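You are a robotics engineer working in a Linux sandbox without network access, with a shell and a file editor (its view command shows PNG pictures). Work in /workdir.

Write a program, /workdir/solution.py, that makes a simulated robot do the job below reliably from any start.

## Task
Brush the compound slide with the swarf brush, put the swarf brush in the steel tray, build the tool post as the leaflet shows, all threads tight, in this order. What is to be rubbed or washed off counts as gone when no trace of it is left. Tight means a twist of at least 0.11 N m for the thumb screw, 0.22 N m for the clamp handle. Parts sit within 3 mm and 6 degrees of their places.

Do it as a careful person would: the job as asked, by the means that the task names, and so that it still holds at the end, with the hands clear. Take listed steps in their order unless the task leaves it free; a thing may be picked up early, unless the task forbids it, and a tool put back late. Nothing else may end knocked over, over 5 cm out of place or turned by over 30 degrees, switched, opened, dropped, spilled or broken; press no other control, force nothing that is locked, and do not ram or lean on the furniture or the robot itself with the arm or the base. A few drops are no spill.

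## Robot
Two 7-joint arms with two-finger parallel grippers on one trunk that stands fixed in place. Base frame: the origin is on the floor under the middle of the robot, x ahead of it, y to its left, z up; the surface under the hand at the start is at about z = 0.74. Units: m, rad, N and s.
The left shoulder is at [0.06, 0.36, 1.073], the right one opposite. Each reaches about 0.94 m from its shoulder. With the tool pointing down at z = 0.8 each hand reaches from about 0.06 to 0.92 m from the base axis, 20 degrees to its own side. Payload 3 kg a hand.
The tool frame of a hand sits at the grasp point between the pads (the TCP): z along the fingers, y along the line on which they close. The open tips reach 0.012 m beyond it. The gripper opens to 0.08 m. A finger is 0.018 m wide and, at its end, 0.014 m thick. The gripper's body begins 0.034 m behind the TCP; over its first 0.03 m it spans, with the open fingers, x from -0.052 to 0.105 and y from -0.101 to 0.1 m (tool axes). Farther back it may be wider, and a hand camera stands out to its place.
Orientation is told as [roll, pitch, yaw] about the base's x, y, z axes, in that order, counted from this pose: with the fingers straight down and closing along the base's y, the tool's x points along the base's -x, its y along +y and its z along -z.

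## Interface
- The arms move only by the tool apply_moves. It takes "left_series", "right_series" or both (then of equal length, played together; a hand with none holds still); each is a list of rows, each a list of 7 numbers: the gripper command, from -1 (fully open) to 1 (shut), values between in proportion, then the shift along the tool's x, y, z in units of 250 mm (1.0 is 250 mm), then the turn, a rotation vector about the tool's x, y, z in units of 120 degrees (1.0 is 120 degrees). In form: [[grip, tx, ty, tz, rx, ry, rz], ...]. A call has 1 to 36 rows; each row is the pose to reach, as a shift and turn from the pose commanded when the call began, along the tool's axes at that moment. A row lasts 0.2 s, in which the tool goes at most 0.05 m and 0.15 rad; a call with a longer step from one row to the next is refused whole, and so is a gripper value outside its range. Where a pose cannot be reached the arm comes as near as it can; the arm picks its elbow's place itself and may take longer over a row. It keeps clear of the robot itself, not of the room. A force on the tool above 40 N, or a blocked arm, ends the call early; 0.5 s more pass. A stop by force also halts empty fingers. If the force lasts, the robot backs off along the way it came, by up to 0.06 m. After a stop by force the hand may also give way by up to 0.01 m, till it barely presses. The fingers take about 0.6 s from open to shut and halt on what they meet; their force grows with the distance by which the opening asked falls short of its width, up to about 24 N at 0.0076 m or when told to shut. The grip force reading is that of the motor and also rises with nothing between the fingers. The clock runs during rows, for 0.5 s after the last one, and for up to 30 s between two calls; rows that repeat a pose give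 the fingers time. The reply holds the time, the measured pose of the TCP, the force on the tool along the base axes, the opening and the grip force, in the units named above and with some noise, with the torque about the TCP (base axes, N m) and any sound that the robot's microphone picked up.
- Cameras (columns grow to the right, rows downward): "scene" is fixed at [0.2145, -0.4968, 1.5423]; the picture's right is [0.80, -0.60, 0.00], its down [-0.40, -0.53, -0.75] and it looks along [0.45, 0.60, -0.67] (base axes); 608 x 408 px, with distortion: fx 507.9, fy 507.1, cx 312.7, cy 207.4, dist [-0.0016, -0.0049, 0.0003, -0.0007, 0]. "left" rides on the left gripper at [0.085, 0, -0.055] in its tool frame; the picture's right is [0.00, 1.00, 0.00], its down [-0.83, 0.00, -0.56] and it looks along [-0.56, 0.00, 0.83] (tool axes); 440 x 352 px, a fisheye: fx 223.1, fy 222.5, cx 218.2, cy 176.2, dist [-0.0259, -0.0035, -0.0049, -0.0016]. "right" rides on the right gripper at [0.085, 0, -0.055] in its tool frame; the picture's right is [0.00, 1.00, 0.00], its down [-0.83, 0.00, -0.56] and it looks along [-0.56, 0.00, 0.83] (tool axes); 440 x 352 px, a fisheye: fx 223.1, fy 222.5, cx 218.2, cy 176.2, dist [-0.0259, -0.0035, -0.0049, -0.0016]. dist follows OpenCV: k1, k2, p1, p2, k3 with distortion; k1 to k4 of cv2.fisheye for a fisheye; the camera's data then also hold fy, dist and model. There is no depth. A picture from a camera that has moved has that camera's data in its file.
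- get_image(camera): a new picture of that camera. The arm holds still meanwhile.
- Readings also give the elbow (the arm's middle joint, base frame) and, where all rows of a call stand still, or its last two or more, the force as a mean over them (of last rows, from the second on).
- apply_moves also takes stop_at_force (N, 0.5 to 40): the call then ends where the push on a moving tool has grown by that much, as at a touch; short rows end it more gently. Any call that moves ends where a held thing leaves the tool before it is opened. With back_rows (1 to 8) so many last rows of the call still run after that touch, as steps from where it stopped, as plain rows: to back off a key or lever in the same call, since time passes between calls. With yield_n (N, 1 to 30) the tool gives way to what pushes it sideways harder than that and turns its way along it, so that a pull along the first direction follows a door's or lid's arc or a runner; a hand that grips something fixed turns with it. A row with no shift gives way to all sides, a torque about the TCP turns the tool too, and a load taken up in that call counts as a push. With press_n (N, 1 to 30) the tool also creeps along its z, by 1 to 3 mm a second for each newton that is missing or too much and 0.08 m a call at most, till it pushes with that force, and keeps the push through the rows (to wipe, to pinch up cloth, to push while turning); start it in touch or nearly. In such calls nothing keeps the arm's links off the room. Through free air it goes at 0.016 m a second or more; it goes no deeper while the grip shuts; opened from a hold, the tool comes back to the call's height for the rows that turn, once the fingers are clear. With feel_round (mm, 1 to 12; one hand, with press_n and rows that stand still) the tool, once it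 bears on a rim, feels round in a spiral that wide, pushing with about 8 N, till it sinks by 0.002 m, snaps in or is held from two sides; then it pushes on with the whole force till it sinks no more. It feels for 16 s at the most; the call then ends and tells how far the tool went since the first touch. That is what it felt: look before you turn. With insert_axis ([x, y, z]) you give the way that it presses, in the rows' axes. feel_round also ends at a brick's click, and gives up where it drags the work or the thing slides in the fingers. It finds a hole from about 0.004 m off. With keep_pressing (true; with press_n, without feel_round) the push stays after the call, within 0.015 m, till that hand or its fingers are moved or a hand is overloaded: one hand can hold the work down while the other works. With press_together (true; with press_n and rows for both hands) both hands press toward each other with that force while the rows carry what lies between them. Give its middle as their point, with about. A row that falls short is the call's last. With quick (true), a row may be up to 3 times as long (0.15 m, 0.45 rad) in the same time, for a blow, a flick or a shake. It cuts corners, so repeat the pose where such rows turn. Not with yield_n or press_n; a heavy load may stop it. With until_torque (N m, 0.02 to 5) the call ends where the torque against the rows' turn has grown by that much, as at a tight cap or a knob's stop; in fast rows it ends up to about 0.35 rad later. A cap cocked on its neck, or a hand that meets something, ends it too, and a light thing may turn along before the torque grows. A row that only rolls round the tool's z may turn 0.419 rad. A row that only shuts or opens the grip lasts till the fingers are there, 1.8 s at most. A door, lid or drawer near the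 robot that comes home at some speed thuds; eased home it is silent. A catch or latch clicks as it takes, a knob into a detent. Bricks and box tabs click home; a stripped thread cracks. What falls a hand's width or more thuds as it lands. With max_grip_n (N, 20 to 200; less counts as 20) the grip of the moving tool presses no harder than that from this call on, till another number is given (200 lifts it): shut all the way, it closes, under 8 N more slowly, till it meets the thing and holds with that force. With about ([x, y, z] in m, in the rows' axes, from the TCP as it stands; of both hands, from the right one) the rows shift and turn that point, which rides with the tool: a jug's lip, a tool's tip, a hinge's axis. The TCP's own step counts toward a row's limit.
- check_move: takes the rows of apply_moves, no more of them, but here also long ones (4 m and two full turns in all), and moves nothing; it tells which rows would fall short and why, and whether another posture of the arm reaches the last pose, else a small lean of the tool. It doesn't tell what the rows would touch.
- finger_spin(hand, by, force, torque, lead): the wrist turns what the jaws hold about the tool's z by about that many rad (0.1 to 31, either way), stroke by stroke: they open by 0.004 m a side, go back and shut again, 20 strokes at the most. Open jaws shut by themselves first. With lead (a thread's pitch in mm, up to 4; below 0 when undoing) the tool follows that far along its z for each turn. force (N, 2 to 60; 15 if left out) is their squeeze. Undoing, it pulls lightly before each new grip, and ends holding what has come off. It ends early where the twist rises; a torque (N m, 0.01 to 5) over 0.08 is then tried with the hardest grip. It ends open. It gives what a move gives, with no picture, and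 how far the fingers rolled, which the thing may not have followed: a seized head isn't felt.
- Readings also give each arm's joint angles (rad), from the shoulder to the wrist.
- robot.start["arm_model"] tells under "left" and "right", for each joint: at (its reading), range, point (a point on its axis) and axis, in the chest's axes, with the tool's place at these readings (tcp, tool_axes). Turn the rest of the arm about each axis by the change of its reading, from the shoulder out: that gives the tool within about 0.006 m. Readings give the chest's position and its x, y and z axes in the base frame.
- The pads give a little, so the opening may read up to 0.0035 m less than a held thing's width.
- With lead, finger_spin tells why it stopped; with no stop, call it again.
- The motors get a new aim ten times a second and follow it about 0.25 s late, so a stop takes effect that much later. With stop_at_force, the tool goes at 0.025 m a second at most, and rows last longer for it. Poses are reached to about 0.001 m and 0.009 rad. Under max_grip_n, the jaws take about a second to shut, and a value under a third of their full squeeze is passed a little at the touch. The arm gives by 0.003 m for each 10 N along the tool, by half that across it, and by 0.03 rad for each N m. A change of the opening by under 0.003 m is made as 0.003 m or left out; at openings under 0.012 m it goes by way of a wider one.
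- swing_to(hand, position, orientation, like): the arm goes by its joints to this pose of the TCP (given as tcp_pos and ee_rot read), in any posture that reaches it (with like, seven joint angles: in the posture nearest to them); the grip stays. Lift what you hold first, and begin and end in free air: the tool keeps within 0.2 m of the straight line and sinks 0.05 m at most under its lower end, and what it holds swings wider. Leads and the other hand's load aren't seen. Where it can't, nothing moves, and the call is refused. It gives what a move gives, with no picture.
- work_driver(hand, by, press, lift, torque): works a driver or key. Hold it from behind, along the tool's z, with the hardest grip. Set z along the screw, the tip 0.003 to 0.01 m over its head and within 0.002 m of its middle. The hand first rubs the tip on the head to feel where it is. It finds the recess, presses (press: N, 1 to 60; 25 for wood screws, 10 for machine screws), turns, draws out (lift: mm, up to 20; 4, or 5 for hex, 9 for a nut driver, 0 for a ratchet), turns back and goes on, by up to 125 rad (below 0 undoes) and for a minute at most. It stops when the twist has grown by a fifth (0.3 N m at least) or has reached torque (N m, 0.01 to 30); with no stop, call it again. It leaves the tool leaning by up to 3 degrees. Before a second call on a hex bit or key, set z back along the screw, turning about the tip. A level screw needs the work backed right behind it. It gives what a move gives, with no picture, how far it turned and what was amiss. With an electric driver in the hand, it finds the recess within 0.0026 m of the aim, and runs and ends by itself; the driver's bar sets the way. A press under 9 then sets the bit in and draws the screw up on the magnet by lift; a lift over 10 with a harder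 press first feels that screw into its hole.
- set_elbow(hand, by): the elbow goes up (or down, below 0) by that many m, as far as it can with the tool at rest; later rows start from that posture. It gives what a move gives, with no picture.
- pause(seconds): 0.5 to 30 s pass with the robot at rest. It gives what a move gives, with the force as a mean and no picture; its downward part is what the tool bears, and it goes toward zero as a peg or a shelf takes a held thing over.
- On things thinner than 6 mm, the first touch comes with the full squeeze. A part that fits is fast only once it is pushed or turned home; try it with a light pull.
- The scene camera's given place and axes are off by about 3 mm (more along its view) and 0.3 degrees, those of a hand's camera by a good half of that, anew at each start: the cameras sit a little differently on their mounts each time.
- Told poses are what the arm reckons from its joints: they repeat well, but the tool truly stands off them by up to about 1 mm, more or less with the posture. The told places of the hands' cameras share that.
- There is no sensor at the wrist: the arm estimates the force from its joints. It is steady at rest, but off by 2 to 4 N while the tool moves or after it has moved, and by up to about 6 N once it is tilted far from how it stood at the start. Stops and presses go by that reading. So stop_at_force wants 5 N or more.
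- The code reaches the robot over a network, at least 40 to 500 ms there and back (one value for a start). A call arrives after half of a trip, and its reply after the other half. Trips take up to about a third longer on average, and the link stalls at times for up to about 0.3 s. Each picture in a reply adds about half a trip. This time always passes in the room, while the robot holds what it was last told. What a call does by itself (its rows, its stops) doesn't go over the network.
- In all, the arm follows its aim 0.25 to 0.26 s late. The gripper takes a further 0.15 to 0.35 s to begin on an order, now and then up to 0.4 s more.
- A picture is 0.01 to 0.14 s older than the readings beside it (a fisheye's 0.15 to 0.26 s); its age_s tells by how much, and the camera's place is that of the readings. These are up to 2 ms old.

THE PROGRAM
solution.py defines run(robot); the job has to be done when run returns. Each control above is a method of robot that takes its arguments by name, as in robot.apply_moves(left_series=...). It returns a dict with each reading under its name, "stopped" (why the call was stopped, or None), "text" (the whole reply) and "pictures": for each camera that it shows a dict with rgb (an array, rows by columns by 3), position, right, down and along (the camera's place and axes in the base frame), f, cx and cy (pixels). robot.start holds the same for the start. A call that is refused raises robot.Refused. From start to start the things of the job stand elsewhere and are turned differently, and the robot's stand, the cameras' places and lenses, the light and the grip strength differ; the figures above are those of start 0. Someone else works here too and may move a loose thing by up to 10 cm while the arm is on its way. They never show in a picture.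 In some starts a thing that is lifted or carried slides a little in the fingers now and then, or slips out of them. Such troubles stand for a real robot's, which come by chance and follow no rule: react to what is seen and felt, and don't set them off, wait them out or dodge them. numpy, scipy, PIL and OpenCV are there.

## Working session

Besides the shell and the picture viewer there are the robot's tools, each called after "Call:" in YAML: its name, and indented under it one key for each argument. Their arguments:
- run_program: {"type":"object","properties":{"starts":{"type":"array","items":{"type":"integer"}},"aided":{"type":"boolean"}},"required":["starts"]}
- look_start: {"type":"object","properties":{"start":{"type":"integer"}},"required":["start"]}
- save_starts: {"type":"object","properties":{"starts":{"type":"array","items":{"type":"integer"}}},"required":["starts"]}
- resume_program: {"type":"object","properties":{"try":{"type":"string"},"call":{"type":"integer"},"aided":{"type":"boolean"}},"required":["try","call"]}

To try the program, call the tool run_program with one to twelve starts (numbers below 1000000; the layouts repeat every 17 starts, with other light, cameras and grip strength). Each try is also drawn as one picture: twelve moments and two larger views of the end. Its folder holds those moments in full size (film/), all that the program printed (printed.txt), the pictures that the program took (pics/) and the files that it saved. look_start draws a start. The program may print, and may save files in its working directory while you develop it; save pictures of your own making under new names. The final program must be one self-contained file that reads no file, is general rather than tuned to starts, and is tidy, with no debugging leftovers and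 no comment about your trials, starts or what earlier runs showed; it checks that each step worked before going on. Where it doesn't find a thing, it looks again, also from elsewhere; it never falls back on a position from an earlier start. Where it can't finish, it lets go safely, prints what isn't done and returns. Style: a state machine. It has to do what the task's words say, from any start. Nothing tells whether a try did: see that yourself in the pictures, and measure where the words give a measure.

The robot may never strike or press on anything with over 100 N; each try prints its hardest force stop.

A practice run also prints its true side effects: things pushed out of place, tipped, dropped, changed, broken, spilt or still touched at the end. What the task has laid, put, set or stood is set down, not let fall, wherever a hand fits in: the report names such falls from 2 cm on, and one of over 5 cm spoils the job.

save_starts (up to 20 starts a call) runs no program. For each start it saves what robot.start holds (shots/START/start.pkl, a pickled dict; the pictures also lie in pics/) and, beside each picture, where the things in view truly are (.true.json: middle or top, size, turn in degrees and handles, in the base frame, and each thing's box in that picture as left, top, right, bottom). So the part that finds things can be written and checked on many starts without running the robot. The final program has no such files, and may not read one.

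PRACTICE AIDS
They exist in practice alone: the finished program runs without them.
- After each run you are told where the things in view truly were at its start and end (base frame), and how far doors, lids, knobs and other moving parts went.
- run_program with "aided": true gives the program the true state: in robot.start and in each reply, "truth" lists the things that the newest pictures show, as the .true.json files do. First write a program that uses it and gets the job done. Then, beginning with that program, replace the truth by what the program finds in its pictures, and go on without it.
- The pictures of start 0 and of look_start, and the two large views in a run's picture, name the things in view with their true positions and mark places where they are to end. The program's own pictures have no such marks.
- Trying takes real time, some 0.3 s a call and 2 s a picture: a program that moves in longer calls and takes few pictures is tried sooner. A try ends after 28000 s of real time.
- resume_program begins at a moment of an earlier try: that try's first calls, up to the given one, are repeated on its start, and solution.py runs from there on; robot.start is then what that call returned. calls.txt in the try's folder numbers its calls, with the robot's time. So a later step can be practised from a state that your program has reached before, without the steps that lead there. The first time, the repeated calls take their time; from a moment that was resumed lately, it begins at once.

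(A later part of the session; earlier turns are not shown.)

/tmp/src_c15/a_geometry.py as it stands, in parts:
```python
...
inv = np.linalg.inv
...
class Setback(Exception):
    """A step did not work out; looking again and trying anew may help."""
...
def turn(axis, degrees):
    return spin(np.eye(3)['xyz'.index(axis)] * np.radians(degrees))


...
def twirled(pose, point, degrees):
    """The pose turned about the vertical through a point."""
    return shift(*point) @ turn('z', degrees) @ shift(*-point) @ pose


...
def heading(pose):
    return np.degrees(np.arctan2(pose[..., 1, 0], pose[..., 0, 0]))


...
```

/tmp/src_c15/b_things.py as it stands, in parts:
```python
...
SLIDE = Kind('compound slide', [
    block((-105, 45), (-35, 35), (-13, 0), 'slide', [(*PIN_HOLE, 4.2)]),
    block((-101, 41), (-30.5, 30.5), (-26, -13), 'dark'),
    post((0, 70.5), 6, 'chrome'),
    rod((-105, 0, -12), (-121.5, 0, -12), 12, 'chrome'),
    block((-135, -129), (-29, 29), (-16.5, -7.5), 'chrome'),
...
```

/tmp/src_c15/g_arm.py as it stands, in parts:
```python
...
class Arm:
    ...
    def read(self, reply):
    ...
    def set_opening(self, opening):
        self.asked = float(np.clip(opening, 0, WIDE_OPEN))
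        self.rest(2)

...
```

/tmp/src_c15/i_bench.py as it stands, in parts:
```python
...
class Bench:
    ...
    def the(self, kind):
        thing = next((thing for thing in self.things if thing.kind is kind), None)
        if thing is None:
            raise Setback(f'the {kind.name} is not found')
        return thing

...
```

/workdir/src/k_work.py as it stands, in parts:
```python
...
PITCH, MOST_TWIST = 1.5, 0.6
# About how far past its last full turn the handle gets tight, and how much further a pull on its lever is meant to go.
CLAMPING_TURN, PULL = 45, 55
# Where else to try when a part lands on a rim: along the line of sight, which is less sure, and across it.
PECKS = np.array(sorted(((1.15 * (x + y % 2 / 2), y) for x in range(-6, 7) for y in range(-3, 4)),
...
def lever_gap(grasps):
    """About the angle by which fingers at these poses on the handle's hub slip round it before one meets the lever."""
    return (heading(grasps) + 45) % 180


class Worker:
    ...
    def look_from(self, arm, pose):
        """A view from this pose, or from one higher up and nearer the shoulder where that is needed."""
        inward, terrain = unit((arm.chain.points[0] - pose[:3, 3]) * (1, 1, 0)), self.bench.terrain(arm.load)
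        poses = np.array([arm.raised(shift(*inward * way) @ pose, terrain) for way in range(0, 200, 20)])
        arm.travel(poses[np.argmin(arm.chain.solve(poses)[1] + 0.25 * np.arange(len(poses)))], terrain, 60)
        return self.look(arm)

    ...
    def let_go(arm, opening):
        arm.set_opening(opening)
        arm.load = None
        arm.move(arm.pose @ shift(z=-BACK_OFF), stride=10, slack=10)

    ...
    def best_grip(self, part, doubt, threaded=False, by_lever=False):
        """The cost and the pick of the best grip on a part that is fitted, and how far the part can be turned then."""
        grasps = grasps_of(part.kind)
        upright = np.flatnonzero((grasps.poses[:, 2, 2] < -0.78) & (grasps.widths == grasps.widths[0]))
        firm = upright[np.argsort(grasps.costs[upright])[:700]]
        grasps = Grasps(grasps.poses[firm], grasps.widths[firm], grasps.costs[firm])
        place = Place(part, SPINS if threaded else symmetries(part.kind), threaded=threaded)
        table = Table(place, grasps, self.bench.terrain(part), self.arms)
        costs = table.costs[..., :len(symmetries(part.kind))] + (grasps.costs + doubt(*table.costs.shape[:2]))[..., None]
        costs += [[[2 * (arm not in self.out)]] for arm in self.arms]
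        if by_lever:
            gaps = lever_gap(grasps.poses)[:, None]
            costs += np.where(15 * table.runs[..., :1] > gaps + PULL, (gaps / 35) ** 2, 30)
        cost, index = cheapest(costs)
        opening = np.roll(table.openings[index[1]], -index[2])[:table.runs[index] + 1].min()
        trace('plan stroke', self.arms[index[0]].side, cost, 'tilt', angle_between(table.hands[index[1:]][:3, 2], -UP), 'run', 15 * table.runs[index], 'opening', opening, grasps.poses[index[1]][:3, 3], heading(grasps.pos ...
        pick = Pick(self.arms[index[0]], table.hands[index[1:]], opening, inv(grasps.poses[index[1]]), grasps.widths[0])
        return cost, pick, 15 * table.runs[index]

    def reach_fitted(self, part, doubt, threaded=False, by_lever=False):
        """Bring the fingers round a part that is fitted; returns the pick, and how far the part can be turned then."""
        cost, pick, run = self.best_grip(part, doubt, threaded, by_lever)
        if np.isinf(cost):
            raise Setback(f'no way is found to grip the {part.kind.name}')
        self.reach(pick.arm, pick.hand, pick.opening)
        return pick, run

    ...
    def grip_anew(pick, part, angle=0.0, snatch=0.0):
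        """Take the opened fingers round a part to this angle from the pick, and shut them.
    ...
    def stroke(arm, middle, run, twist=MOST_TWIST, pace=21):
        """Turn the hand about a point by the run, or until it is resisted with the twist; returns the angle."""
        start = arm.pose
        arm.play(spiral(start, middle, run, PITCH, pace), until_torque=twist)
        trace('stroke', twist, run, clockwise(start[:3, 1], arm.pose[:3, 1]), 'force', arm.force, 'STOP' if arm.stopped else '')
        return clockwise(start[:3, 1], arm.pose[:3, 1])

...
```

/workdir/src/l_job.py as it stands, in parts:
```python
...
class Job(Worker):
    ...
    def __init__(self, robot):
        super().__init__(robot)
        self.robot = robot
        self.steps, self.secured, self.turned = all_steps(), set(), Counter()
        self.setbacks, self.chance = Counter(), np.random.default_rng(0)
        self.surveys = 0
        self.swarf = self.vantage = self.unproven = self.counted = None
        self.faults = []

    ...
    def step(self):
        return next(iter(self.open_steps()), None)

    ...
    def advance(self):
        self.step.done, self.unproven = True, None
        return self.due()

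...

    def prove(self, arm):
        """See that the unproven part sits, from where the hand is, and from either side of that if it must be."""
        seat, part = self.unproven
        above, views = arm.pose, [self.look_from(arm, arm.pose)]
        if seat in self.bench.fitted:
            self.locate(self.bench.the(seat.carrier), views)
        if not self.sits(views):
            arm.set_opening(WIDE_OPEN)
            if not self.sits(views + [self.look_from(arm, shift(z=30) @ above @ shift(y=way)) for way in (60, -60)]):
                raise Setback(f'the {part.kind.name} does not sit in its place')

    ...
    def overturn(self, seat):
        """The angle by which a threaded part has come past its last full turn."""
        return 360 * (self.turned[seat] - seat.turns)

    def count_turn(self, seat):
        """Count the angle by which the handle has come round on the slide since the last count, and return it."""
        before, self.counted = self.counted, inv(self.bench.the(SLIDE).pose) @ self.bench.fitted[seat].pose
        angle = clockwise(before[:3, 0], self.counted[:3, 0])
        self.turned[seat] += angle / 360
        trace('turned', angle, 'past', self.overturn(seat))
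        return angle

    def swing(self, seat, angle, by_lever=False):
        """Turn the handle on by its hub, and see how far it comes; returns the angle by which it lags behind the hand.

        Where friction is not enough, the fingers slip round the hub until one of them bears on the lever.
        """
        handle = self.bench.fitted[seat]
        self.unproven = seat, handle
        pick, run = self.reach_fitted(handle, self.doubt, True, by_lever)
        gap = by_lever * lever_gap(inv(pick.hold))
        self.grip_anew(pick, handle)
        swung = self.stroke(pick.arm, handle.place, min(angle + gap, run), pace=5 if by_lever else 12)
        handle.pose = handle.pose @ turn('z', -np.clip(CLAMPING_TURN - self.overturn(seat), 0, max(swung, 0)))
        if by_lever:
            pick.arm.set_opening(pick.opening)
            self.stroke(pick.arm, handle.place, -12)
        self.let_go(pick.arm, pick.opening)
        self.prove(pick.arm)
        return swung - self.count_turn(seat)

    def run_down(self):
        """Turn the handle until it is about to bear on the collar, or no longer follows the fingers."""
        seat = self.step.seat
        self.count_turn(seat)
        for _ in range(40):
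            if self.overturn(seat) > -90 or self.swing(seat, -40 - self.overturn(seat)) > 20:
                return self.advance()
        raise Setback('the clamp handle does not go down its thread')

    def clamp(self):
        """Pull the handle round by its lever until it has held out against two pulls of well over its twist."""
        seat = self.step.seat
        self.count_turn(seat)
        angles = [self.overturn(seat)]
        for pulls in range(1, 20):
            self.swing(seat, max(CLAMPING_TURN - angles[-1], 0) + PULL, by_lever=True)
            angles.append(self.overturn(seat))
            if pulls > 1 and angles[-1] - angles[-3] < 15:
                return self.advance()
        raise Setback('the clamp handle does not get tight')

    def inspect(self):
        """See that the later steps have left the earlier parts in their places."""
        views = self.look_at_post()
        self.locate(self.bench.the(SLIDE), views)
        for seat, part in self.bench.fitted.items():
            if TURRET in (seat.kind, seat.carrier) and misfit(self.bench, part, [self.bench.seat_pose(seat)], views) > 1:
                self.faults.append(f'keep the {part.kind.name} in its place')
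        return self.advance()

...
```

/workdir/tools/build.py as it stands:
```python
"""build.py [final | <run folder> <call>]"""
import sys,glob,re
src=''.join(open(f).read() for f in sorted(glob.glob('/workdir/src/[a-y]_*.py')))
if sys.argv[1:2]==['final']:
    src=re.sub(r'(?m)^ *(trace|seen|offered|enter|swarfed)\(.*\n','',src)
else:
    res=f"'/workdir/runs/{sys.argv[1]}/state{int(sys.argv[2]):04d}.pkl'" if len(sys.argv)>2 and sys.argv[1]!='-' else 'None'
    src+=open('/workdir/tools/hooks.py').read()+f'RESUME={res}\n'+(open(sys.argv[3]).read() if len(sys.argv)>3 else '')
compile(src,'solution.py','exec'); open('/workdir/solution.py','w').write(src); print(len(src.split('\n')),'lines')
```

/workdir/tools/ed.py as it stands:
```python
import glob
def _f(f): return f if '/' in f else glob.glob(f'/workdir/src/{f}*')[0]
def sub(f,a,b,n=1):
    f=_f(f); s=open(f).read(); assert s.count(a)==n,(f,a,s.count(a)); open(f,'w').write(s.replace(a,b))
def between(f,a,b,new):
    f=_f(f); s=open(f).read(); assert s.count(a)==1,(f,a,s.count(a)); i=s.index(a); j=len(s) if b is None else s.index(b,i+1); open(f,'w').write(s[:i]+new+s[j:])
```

View /workdir/view/a.png

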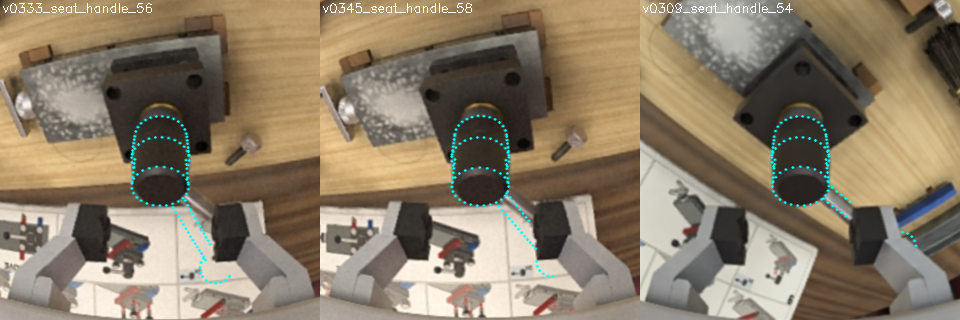

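```bash
cd /workdir && cat > /tmp/ed17b.py <<'EOF'
exec(open('/workdir/tools/ed.py').read())
sub('k', "# About how far past its last full turn the handle gets tight, and how much further a pull on its lever is meant to go.\nCLAMPING_TURN, PULL = 45, 55\n",
 "# The angle by which a finger goes on once it has met the handle's lever.\nPULL = 18\n")
sub('k', "return (heading(grasps) + 45) % 180", "return np.maximum((heading(grasps) + 90) % 180 - 28, 0)")
sub('k', "> gaps + PULL, (gaps / 35) ** 2, 30)", "> gaps + PULL + 10, np.abs(gaps - 27) / 20, 30)")
sub('l', """    def prove(self, arm):
        \"\"\"See that the unproven part sits, from where the hand is, and from either side of that if it must be.\"\"\"
        seat, part = self.unproven
        above, views = arm.pose, [self.look_from(arm, arm.pose)]
""", """    def prove(self, arm, back=0):
        \"\"\"See that the unproven part sits: from where the hand is, turned back by an angle, or else from either side too.\"\"\"
        seat, part = self.unproven
        above = twirled(arm.pose, part.place, back)
        views = [self.look_from(arm, above)]
""")
sub('l', "self.swarf = self.vantage = self.unproven = self.counted = None", "self.swarf = self.vantage = self.unproven = self.counted = self.stood = None")
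between('l', "    def swing(self, seat", "    def inspect(self):", '''    def swing(self, seat, angle, by_lever=False):
        """Turn the handle on by its hub, and look at it; returns how far the hand went, and whether the twist stopped it.

        Where friction is not enough, the fingers slip round the hub until one of them bears on the lever.
        """
        handle = self.bench.fitted[seat]
        self.unproven = seat, handle
        pick, run = self.reach_fitted(handle, self.doubt, True, by_lever)
        arm, gap = pick.arm, by_lever * lever_gap(inv(pick.hold))
        self.grip_anew(pick, handle)
        swung, resisted = self.stroke(arm, handle.place, min(angle + gap, run), pace=5 if by_lever else 12), bool(arm.stopped)
        handle.pose = handle.pose @ turn('z', -max(swung - resisted * gap, 0))
        if by_lever:
            arm.set_opening(pick.opening)
            self.stroke(arm, handle.place, -12)
        self.let_go(arm, pick.opening)
        self.prove(arm, 35 * by_lever)
        return swung, resisted

    def run_down(self):
        """Turn the handle until it is about to bear on the collar, or no longer follows the fingers."""
        seat, swung = self.step.seat, 0
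        for _ in range(40):
            if swung - self.count_turn(seat) > 20 or self.overturn(seat) > -90:
                return self.advance()
            swung, _ = self.swing(seat, -40 - self.overturn(seat))
        raise Setback('the clamp handle does not go down its thread')

    def clamp(self):
        """Pull the handle round until it twice holds out against well over its twist, or takes the heavy slide along."""
        seat, slide = self.step.seat, self.bench.the(SLIDE)
        if self.stood is None:
            self.stood = slide.pose
        pull, resisted, held_out = PULL, True, 0
        for _ in range(20):
            if self.count_turn(seat) < 10 and not resisted:
                pull += 10
            if held_out == 2 or abs(heading(inv(self.stood) @ slide.pose)) > 3:
                return self.advance()
            _, resisted = self.swing(seat, pull, by_lever=True)
            held_out = held_out + 1 if resisted else 0
        raise Setback('the clamp handle does not get tight')

''')
EOF
python3 /tmp/ed17b.py; grep -n "def twirled" -A6 src/a*; grep -n "def heading" -A4 src/a*; cat src/i*; python3 tools/build.py - 0 tools/x_hub.py
```

```text
64:def twirled(pose, point, degrees):
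65-    """The pose turned about the vertical through a point."""
66-    return shift(*point) @ turn('z', degrees) @ shift(*-point) @ pose
67-
68-
69-def dot(first, second):
70-    return np.einsum('...i,...i', first, second)
85:def heading(pose):
86-    return np.degrees(np.arctan2(pose[..., 1, 0], pose[..., 0, 0]))
87-
88-
89-def ticks(half, spacing):


# ---------------------------------------------------------------- what is known of the bench

TIERS = ([TRAY, SLIDE, BRUSH, RED_TOOL, BLUE_TOOL], [TURRET], [HANDLE], [SLEEVE, WASHER, COLLAR, PIN] + [SCREW] * 4)
SWARF = np.array([-63.0, 0, 0])
BRUSH_TIP, BRUSH_SLOPE, BRUSH_DIP, DIPS = (98, 0, -6), 30, 13, (0, 0, 3, 6, 9, 9)
STROKES = [(lane, way) for lane, way in zip((0, 0, -9, -9, 9, 9, 0, 0), (25, -25) * 4)]


@dataclass(eq=False)
class Seat:
    """Where a part belongs, in the frame of the thing that carries it, and how it gets there.

    A threaded part stops short of its seat, and takes about so many turns to reach the twist (N m) that it needs.
    """
    kind: Kind
    carrier: Kind
    pose: np.ndarray
    catches: tuple = ()
    aside: float = 0.0
    short: float = 0.0
    turns: float = 0.0
    twist: float = 0.0


SEATS = [
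    Seat(PIN, SLIDE, shift(*PIN_HOLE, -2), (12.5,)),
    Seat(SLEEVE, SLIDE, shift(z=20.5), (70.5,)),
    Seat(TURRET, SLIDE, shift(z=21), (70.5, 41, 8.5)),
    Seat(RED_TOOL, TURRET, shift(-22.5, 0, -4) @ turn('z', 90), aside=-18),
    Seat(BLUE_TOOL, TURRET, shift(22.5, 0, -4) @ turn('z', -90), aside=18),
    *(Seat(SCREW, TURRET, shift(*at, 37.7), (14,), short=5, turns=4, twist=0.11) for at in SCREW_HOLES),
    Seat(WASHER, SLIDE, shift(z=44), (25.5,), short=3),
    Seat(COLLAR, SLIDE, shift(z=53), (24.5,)),
    Seat(HANDLE, SLIDE, shift(z=78), (3.6,), short=7.4, turns=4, twist=0.22),
]


class Bench:
    """The board, the leaflet and the loose things.

    Fitted holds the parts that sit in their seats, and mirages what was not there on a closer look.
    """

    def __init__(self, board, leaflet):
        self.board, self.leaflet = board, leaflet
        self.things, self.fitted, self.mirages = [], {}, []

    def the(self, kind):
        thing = next((thing for thing in self.things if thing.kind is kind), None)
        if thing is None:
            raise Setback(f'the {kind.name} is not found')
        return thing

    def spare(self, kind):
        return [thing for thing in self.things if thing.kind is kind and thing not in self.fitted.values()]

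    def scene(self, *without):
        fixed = [self.board, Thing(TABLE, self.board.pose), self.leaflet]
        return fixed + [thing for thing in self.things if thing not in without]

    def terrain(self, *without):
        return Terrain(self.board.place, self.scene(*without))

    def seat_pose(self, seat):
        return self.the(seat.carrier).pose @ seat.pose

    def in_tray(self, brush):
        points = apply(inv(self.the(TRAY).pose) @ brush.pose, BRUSH.skin[0])
        return np.all(np.abs(points) < (136, 37, 26))

    def group(self, carrier):
        """A thing with all the parts that are fitted to it."""
        parts = [part for seat, part in self.fitted.items() if seat.carrier is carrier.kind]
        return [carrier] + [thing for part in parts for thing in self.group(part)]

    def whole(self, carrier):
        """A thing and the parts that are fitted to it, as one."""
        group = self.group(carrier)
        if len(group) == 1:
            return Thing(carrier.kind, carrier.pose)
        shapes = [shape.moved(inv(carrier.pose)) for thing in group for shape in thing.shapes()]
        return Thing(Kind(carrier.kind.name, shapes, 4), carrier.pose)

    def move(self, carrier, pose):
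        change = pose @ inv(carrier.pose)
        for thing in self.group(carrier):
            thing.pose = change @ thing.pose

    def goal(self, seat):
        """The place for a part to be let down to, which for a threaded one is where the thread begins."""
        turns = SPINS if seat.twist else symmetries(seat.kind)
        poses = shift(z=seat.short) @ seat.pose @ turns
        return Place(self.the(seat.carrier), poses, seat.catches, aside=(seat.aside, 0, 0),
                     keyed=seat.kind is TURRET, threaded=seat.kind is HANDLE)

    def sweep(self, terrain):
        """The place of the brush in the middle of the swarf, in each heading that keeps its strokes off all else."""
        slide, corners = self.the(SLIDE), tuple((x, y, -DIPS[-1]) for x, y in STROKES[2:6])
        poses = shift(*SWARF - BRUSH_DIP * UP) @ SPINS @ turn('y', BRUSH_SLOPE) @ inv(shift(*BRUSH_TIP))
        points = np.concatenate([apply(slide.pose @ shift(*corner) @ poses, BRUSH.skin[0]) for corner in corners], 1)
        clear = room_for(points + DIPS[-1] * UP, terrain, [7], [-BRUSH_DIP - 2]) > 0
        return Place(slide, poses[clear & (np.abs(poses[:, 0, 0]) < 0.3)], reaches=corners, then=self.tray_place())

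    def tray_place(self):
        return Place(self.the(TRAY), shift(z=11) @ SPINS[::12])

    def stands(self, thing):
        """The free holes, pegs and bars for a thing."""
        others = [other.place for other in self.things if other is not thing]
        catches = {SCREW: (15,), PIN: (7.5,), WASHER: (), BRUSH: ()}.get(thing.kind, (8,))
        return [Place(self.board, stand @ (SPINS if thing.kind is HANDLE else symmetries(thing.kind)), catches)
                for stand in STANDS.get(thing.kind, [])
                if all(norm(point_in(self.board.pose, stand[:3, 3]) - other) > 24 for other in others)]

    def bare_spots(self, terrain):
        """The barest spot on either half of the board, in the board's frame."""
        spots = np.dstack([*np.mgrid[-140:141:4.0, -360:361:4.0], np.zeros((71, 181))])
        bare = np.abs(terrain.height(apply(self.board.pose, spots), 2) - self.board.place[2]) < 1
        room = 4 * ndimage.distance_transform_edt(np.pad(bare, 1))[1:-1, 1:-1]
        merit = np.minimum(room, 55) - 0.15 * np.maximum(spots[..., 0], 0) - 0.03 * np.abs(spots[..., 1])
        return [spots[half][merit[half].argmax()] for half in (spots[..., 1] > 0, spots[..., 1] < 0)]

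    def clearings(self, kind, terrain):
        """Places for a thing to rest on the bare spots."""
        places = []
        steady = {SCREW: SCREW.rests[1:2], HANDLE: LYING}.get(kind, kind.rests)
        for spot, rest in itertools.product(self.bare_spots(terrain), steady):
            rolls = SPINS[:1] if rest in (0, *LYING) else SPINS[::12]
            poses = np.concatenate(SPINS[:, None] @ tilted(rest) @ rolls)
            lowest = apply(poses[0], kind.creases[:, 0])[:, 2].min()
            poses = shift(*spot - lowest * UP) @ poses
            poses = poses[room_for(apply(self.board.pose @ poses, kind.skin[0]), terrain, [7], [-1.5]) > 0]
            if len(poses):
                places.append(Place(self.board, poses, bare=True))
        return places

    def stops(self, thing, terrain):
        return self.stands(thing) + self.clearings(thing.kind, terrain)
2735 lines
```

Call:
run_program:
  starts: [57,40,23,65]
  aided: true

```text
start 57: the program ran to its end; ended at 1246 s after 542 calls; force stops 0; side effects: none; picture: runs/056_start57/film.png
truly, at the start (base frame, m): swarf brush middle [0.66, 0.3, 0.768], turned -90.0 degrees; compound slide middle [0.785, 0.097, 0.803], turned -145.0 degrees; post tray top [0.745, 0.437, 0.759], turned -90.0 degrees; centre sleeve middle [0.634, -0.258, 0.761], turned 60.0 degrees; tool turret middle [0.849, 0.268, 0.776], turned 169.0 degrees; blue turning tool middle [0.783, 0.347, 0.768], turned -90.0 degrees; red turning tool middle [0.782, -0.085, 0.768], turned 90.0 degrees; thrust washer middle [0.66, -0.143, 0.764], turned -90.0 degrees; spacing collar middle [0.587, 0.054, 0.752], turned 90.0 degrees; thumb screw middle [0.558, 0.098, 0.747], turned 10.0 degrees; thumb screw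 middle [0.699, -0.075, 0.762], turned 40.0 degrees; thumb screw middle [0.694, -0.191, 0.762], turned -157.0 degrees; thumb screw middle [0.594, 0.272, 0.755], turned 179.0 degrees; clamp handle middle [0.8, -0.16, 0.781], turned 0.0 degrees
truly, at the end (base frame, m): swarf brush middle [0.66, 0.3, 0.768], turned -90.0 degrees; compound slide middle [0.788, 0.102, 0.803], turned -156.0 degrees; post tray top [0.745, 0.437, 0.759], turned -90.0 degrees; tool turret middle [0.844, 0.125, 0.802], turned 114.0 degrees; blue turning tool middle [0.783, 0.346, 0.768], turned -90.0 degrees; red turning tool middle [0.782, -0.085, 0.768], turned 90.0 degrees; thrust washer middle [0.843, 0.126, 0.825], turned -117.0 degrees; spacing collar middle [0.843, 0.126, 0.834], turned 152.0 degrees; thumb screw middle [0.558, 0.098, 0.747], turned 9.0 degrees; thumb screw middle [0.704, -0.08, 0.762], turned -34.0 degrees; thumb screw middle [0.691, -0.185, 0.762], turned 129.0 degrees; thumb screw middle [0.66, 0.136, 0.776], turned 79.0 degrees; clamp handle middle [0.858, 0.156, 0.868], turned 65.0 degrees; steel tray middle [0.745, 0.437, 0.764], turned -90.0 degrees
truly, parts that move: green brush bristles turns from 0 (shut) to 50 (open) degrees: 0.6 at the start, 0.6 to 0.6 on the way, 0.6 at the end
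clamp: the compound slide is no longer where it was
clamp: the compound slide is no longer where it was
The job is done.

start 40: the program ran to its end; ended at 1354 s after 538 calls; force stops 0; side effects: none; picture: runs/056_start40/film.png
truly, at the start (base frame, m): swarf brush middle [0.66, 0.3, 0.768], turned -90.0 degrees; compound slide middle [0.785, 0.097, 0.803], turned -145.0 degrees; post tray top [0.745, 0.437, 0.759], turned -90.0 degrees; index pin middle [0.881, -0.05, 0.765], turned -95.0 degrees; centre sleeve middle [0.634, -0.258, 0.761], turned 60.0 degrees; tool turret middle [0.849, 0.268, 0.776], turned 169.0 degrees; blue turning tool middle [0.783, 0.347, 0.768], turned -90.0 degrees; red turning tool middle [0.782, -0.085, 0.768], turned 90.0 degrees; thrust washer middle [0.66, -0.143, 0.764], turned -90.0 degrees; spacing collar middle [0.587, 0.054, 0.752], turned 90.0 degrees; thumb screw middle [0.558, 0.098, 0.747], turned 10.0 degrees; thumb screw middle [0.699, -0.075, 0.762], turned 40.0 degrees; thumb screw middle [0.694, -0.191, 0.762], turned -157.0 degrees; thumb screw middle [0.594, 0.272, 0.755], turned 179.0 degrees; clamp handle middle [0.8, -0.16, 0.781], turned 0.0 degrees; green brush bristles middle [0.66, 0.199, 0.769], turned to 0.6 degrees (shut 0.0, open 50.0)
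truly, at the end (base frame, m): swarf brush middle [0.66, 0.3, 0.768], turned -90.0 degrees; compound slide middle [0.791, 0.095, 0.803], turned -154.0 degrees; post tray top [0.745, 0.437, 0.759], turned -90.0 degrees; tool turret middle [0.847, 0.121, 0.802], turned 115.0 degrees; blue turning tool middle [0.783, 0.347, 0.768], turned -90.0 degrees; red turning tool middle [0.782, -0.085, 0.768], turned 90.0 degrees; thrust washer middle [0.846, 0.121, 0.825], turned -114.0 degrees; spacing collar middle [0.846, 0.121, 0.834], turned -14.0 degrees; thumb screw middle [0.558, 0.098, 0.747], turned 10.0 degrees; thumb screw middle [0.704, -0.08, 0.762], turned -34.0 degrees; thumb screw middle [0.691, -0.185, 0.762], turned 129.0 degrees; thumb screw middle [0.66, 0.135, 0.776], turned 33.0 degrees; clamp handle middle [0.871, 0.142, 0.868], turned 41.0 degrees; steel tray middle [0.745, 0.437, 0.764], turned -90.0 degrees
truly, parts that move: green brush bristles turns from 0 (shut) to 50 (open) degrees: 0.6 at the start, 0.6 to 0.6 on the way, 0.6 at the end
fit: the left arm was held up: stopped in row 6 (left hand): the held thing left the tool; the commanded pose is now the measured one
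clamp: the clamp handle does not sit in its place
The job is done.

start 23: the program ran to its end; ended at 2134 s after 881 calls; force stops 0; side effects: none; picture: runs/056_start23/film.png
truly, at the start (base frame, m): swarf brush middle [0.66, 0.3, 0.768], turned -90.0 degrees; compound slide middle [0.785, 0.097, 0.803], turned -145.0 degrees; post tray top [0.745, 0.437, 0.759], turned -90.0 degrees; index pin middle [0.881, -0.05, 0.765], turned -95.0 degrees; centre sleeve middle [0.634, -0.258, 0.761], turned 60.0 degrees; tool turret middle [0.849, 0.268, 0.776], turned 169.0 degrees; blue turning tool middle [0.783, 0.347, 0.768], turned -90.0 degrees; red turning tool middle [0.782, -0.085, 0.768], turned 90.0 degrees; thrust washer middle [0.66, -0.143, 0.764], turned -90.0 degrees; spacing collar middle [0.587, 0.054, 0.752], turned 90.0 degrees; thumb screw middle [0.558, 0.098, 0.747], turned 10.0 degrees; thumb screw middle [0.699, -0.075, 0.762], turned 40.0 degrees; thumb screw middle [0.694, -0.191, 0.762], turned -157.0 degrees; thumb screw middle [0.594, 0.272, 0.755], turned 179.0 degrees; clamp handle middle [0.8, -0.16, 0.781], turned 0.0 degrees; green brush bristles middle [0.66, 0.199, 0.769], turned to 0.6 degrees (shut 0.0, open 50.0)
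truly, at the end (base frame, m): swarf brush middle [0.66, 0.3, 0.768], turned -90.0 degrees; compound slide middle [0.785, 0.097, 0.803], turned -145.0 degrees; post tray top [0.745, 0.437, 0.759], turned -90.0 degrees; index pin middle [0.746, -0.029, 0.759], turned 105.0 degrees; centre sleeve middle [0.634, -0.258, 0.761], turned 60.0 degrees; tool turret middle [0.849, 0.268, 0.776], turned 169.0 degrees; blue turning tool middle [0.783, 0.347, 0.768], turned -90.0 degrees; red turning tool middle [0.782, -0.085, 0.768], turned 90.0 degrees; thrust washer middle [0.66, -0.143, 0.764], turned -90.0 degrees; spacing collar middle [0.587, 0.054, 0.752], turned 90.0 degrees; thumb screw middle [0.558, 0.098, 0.747], turned 10.0 degrees; thumb screw middle [0.704, -0.08, 0.762], turned -34.0 degrees; thumb screw middle [0.691, -0.185, 0.762], turned 129.0 degrees; thumb screw middle [0.66, 0.135, 0.776], turned -161.0 degrees; clamp handle middle [0.802, -0.16, 0.778], turned 0.0 degrees; steel tray middle [0.745, 0.437, 0.764], turned -90.0 degrees
truly, parts that move: green brush bristles turns from 0 (shut) to 50 (open) degrees: 0.6 at the start, 0.6 to 0.6 on the way, 0.6 at the end
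fit: the index pin has given way in the fingers
fit: no hold is found to bring the index pin to its place
fit: the index pin is not between the fingers as meant
fit: no hold is found to bring the index pin to its place
fit: no hold is found to bring the index pin to its place
fit: no hold is found to bring the index pin to its place
fit: no hold is found to bring the index pin to its place
fit: no hold is found to bring the index pin to its place
Not done: fit the index pin; fit the centre sleeve; fit the tool turret; align the tool turret; fit the thrust washer; fit the spacing collar; fit the clamp handle; screw down the clamp handle; pull tight the clamp handle; inspect the tool post

start 65: the program ran to its end; ended at 813 s after 376 calls; force stops 0; side effects: none; picture: runs/056_start65/film.png
truly, at the start (base frame, m): swarf brush middle [0.66, 0.3, 0.768], turned -90.0 degrees; compound slide middle [0.77, 0.074, 0.803], turned -90.0 degrees; post tray top [0.745, 0.437, 0.759], turned -90.0 degrees; index pin middle [0.607, 0.148, 0.765], turned -80.0 degrees; centre sleeve middle [0.783, -0.242, 0.776], turned -121.0 degrees; tool turret middle [0.764, 0.255, 0.776], turned -60.0 degrees; blue turning tool middle [0.783, 0.347, 0.768], turned -90.0 degrees; red turning tool middle [0.782, -0.085, 0.768], turned 90.0 degrees; thrust washer middle [0.66, -0.143, 0.764], turned -90.0 degrees; spacing collar middle [0.672, -0.263, 0.752], turned -1.0 degrees; thumb screw middle [0.868, 0.364, 0.762], turned -123.0 degrees; thumb screw middle [0.603, 0.074, 0.758], turned 147.0 degrees; thumb screw middle [0.855, 0.198, 0.762], turned 12.0 degrees; thumb screw middle [0.681, -0.006, 0.762], turned -105.0 degrees; clamp handle middle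 [0.8, -0.16, 0.781], turned 0.0 degrees; green brush bristles middle [0.66, 0.199, 0.769], turned to 0.6 degrees (shut 0.0, open 50.0)
truly, at the end (base frame, m): swarf brush middle [0.66, 0.3, 0.768], turned -90.0 degrees; compound slide middle [0.77, 0.074, 0.803], turned -90.0 degrees; post tray top [0.745, 0.437, 0.759], turned -90.0 degrees; tool turret middle [0.771, 0.135, 0.802], turned -90.0 degrees; blue turning tool middle [0.783, 0.347, 0.768], turned -90.0 degrees; red turning tool middle [0.782, -0.085, 0.768], turned 90.0 degrees; thrust washer middle [0.771, 0.135, 0.825], turned -67.0 degrees; spacing collar middle [0.77, 0.135, 0.834], turned 40.0 degrees; thumb screw middle [0.868, 0.364, 0.762], turned -123.0 degrees; thumb screw middle [0.66, 0.136, 0.776], turned 134.0 degrees; thumb screw middle [0.855, 0.198, 0.762], turned 12.0 degrees; thumb screw middle [0.681, -0.006, 0.762], turned -110.0 degrees; clamp handle middle [0.803, 0.141, 0.868], turned 10.0 degrees; steel tray middle [0.745, 0.437, 0.764], turned -90.0 degrees
truly, parts that move: green brush bristles turns from 0 (shut) to 50 (open) degrees: 0.6 at the start, 0.6 to 0.6 on the way, 0.6 at the end
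The job is done.
```

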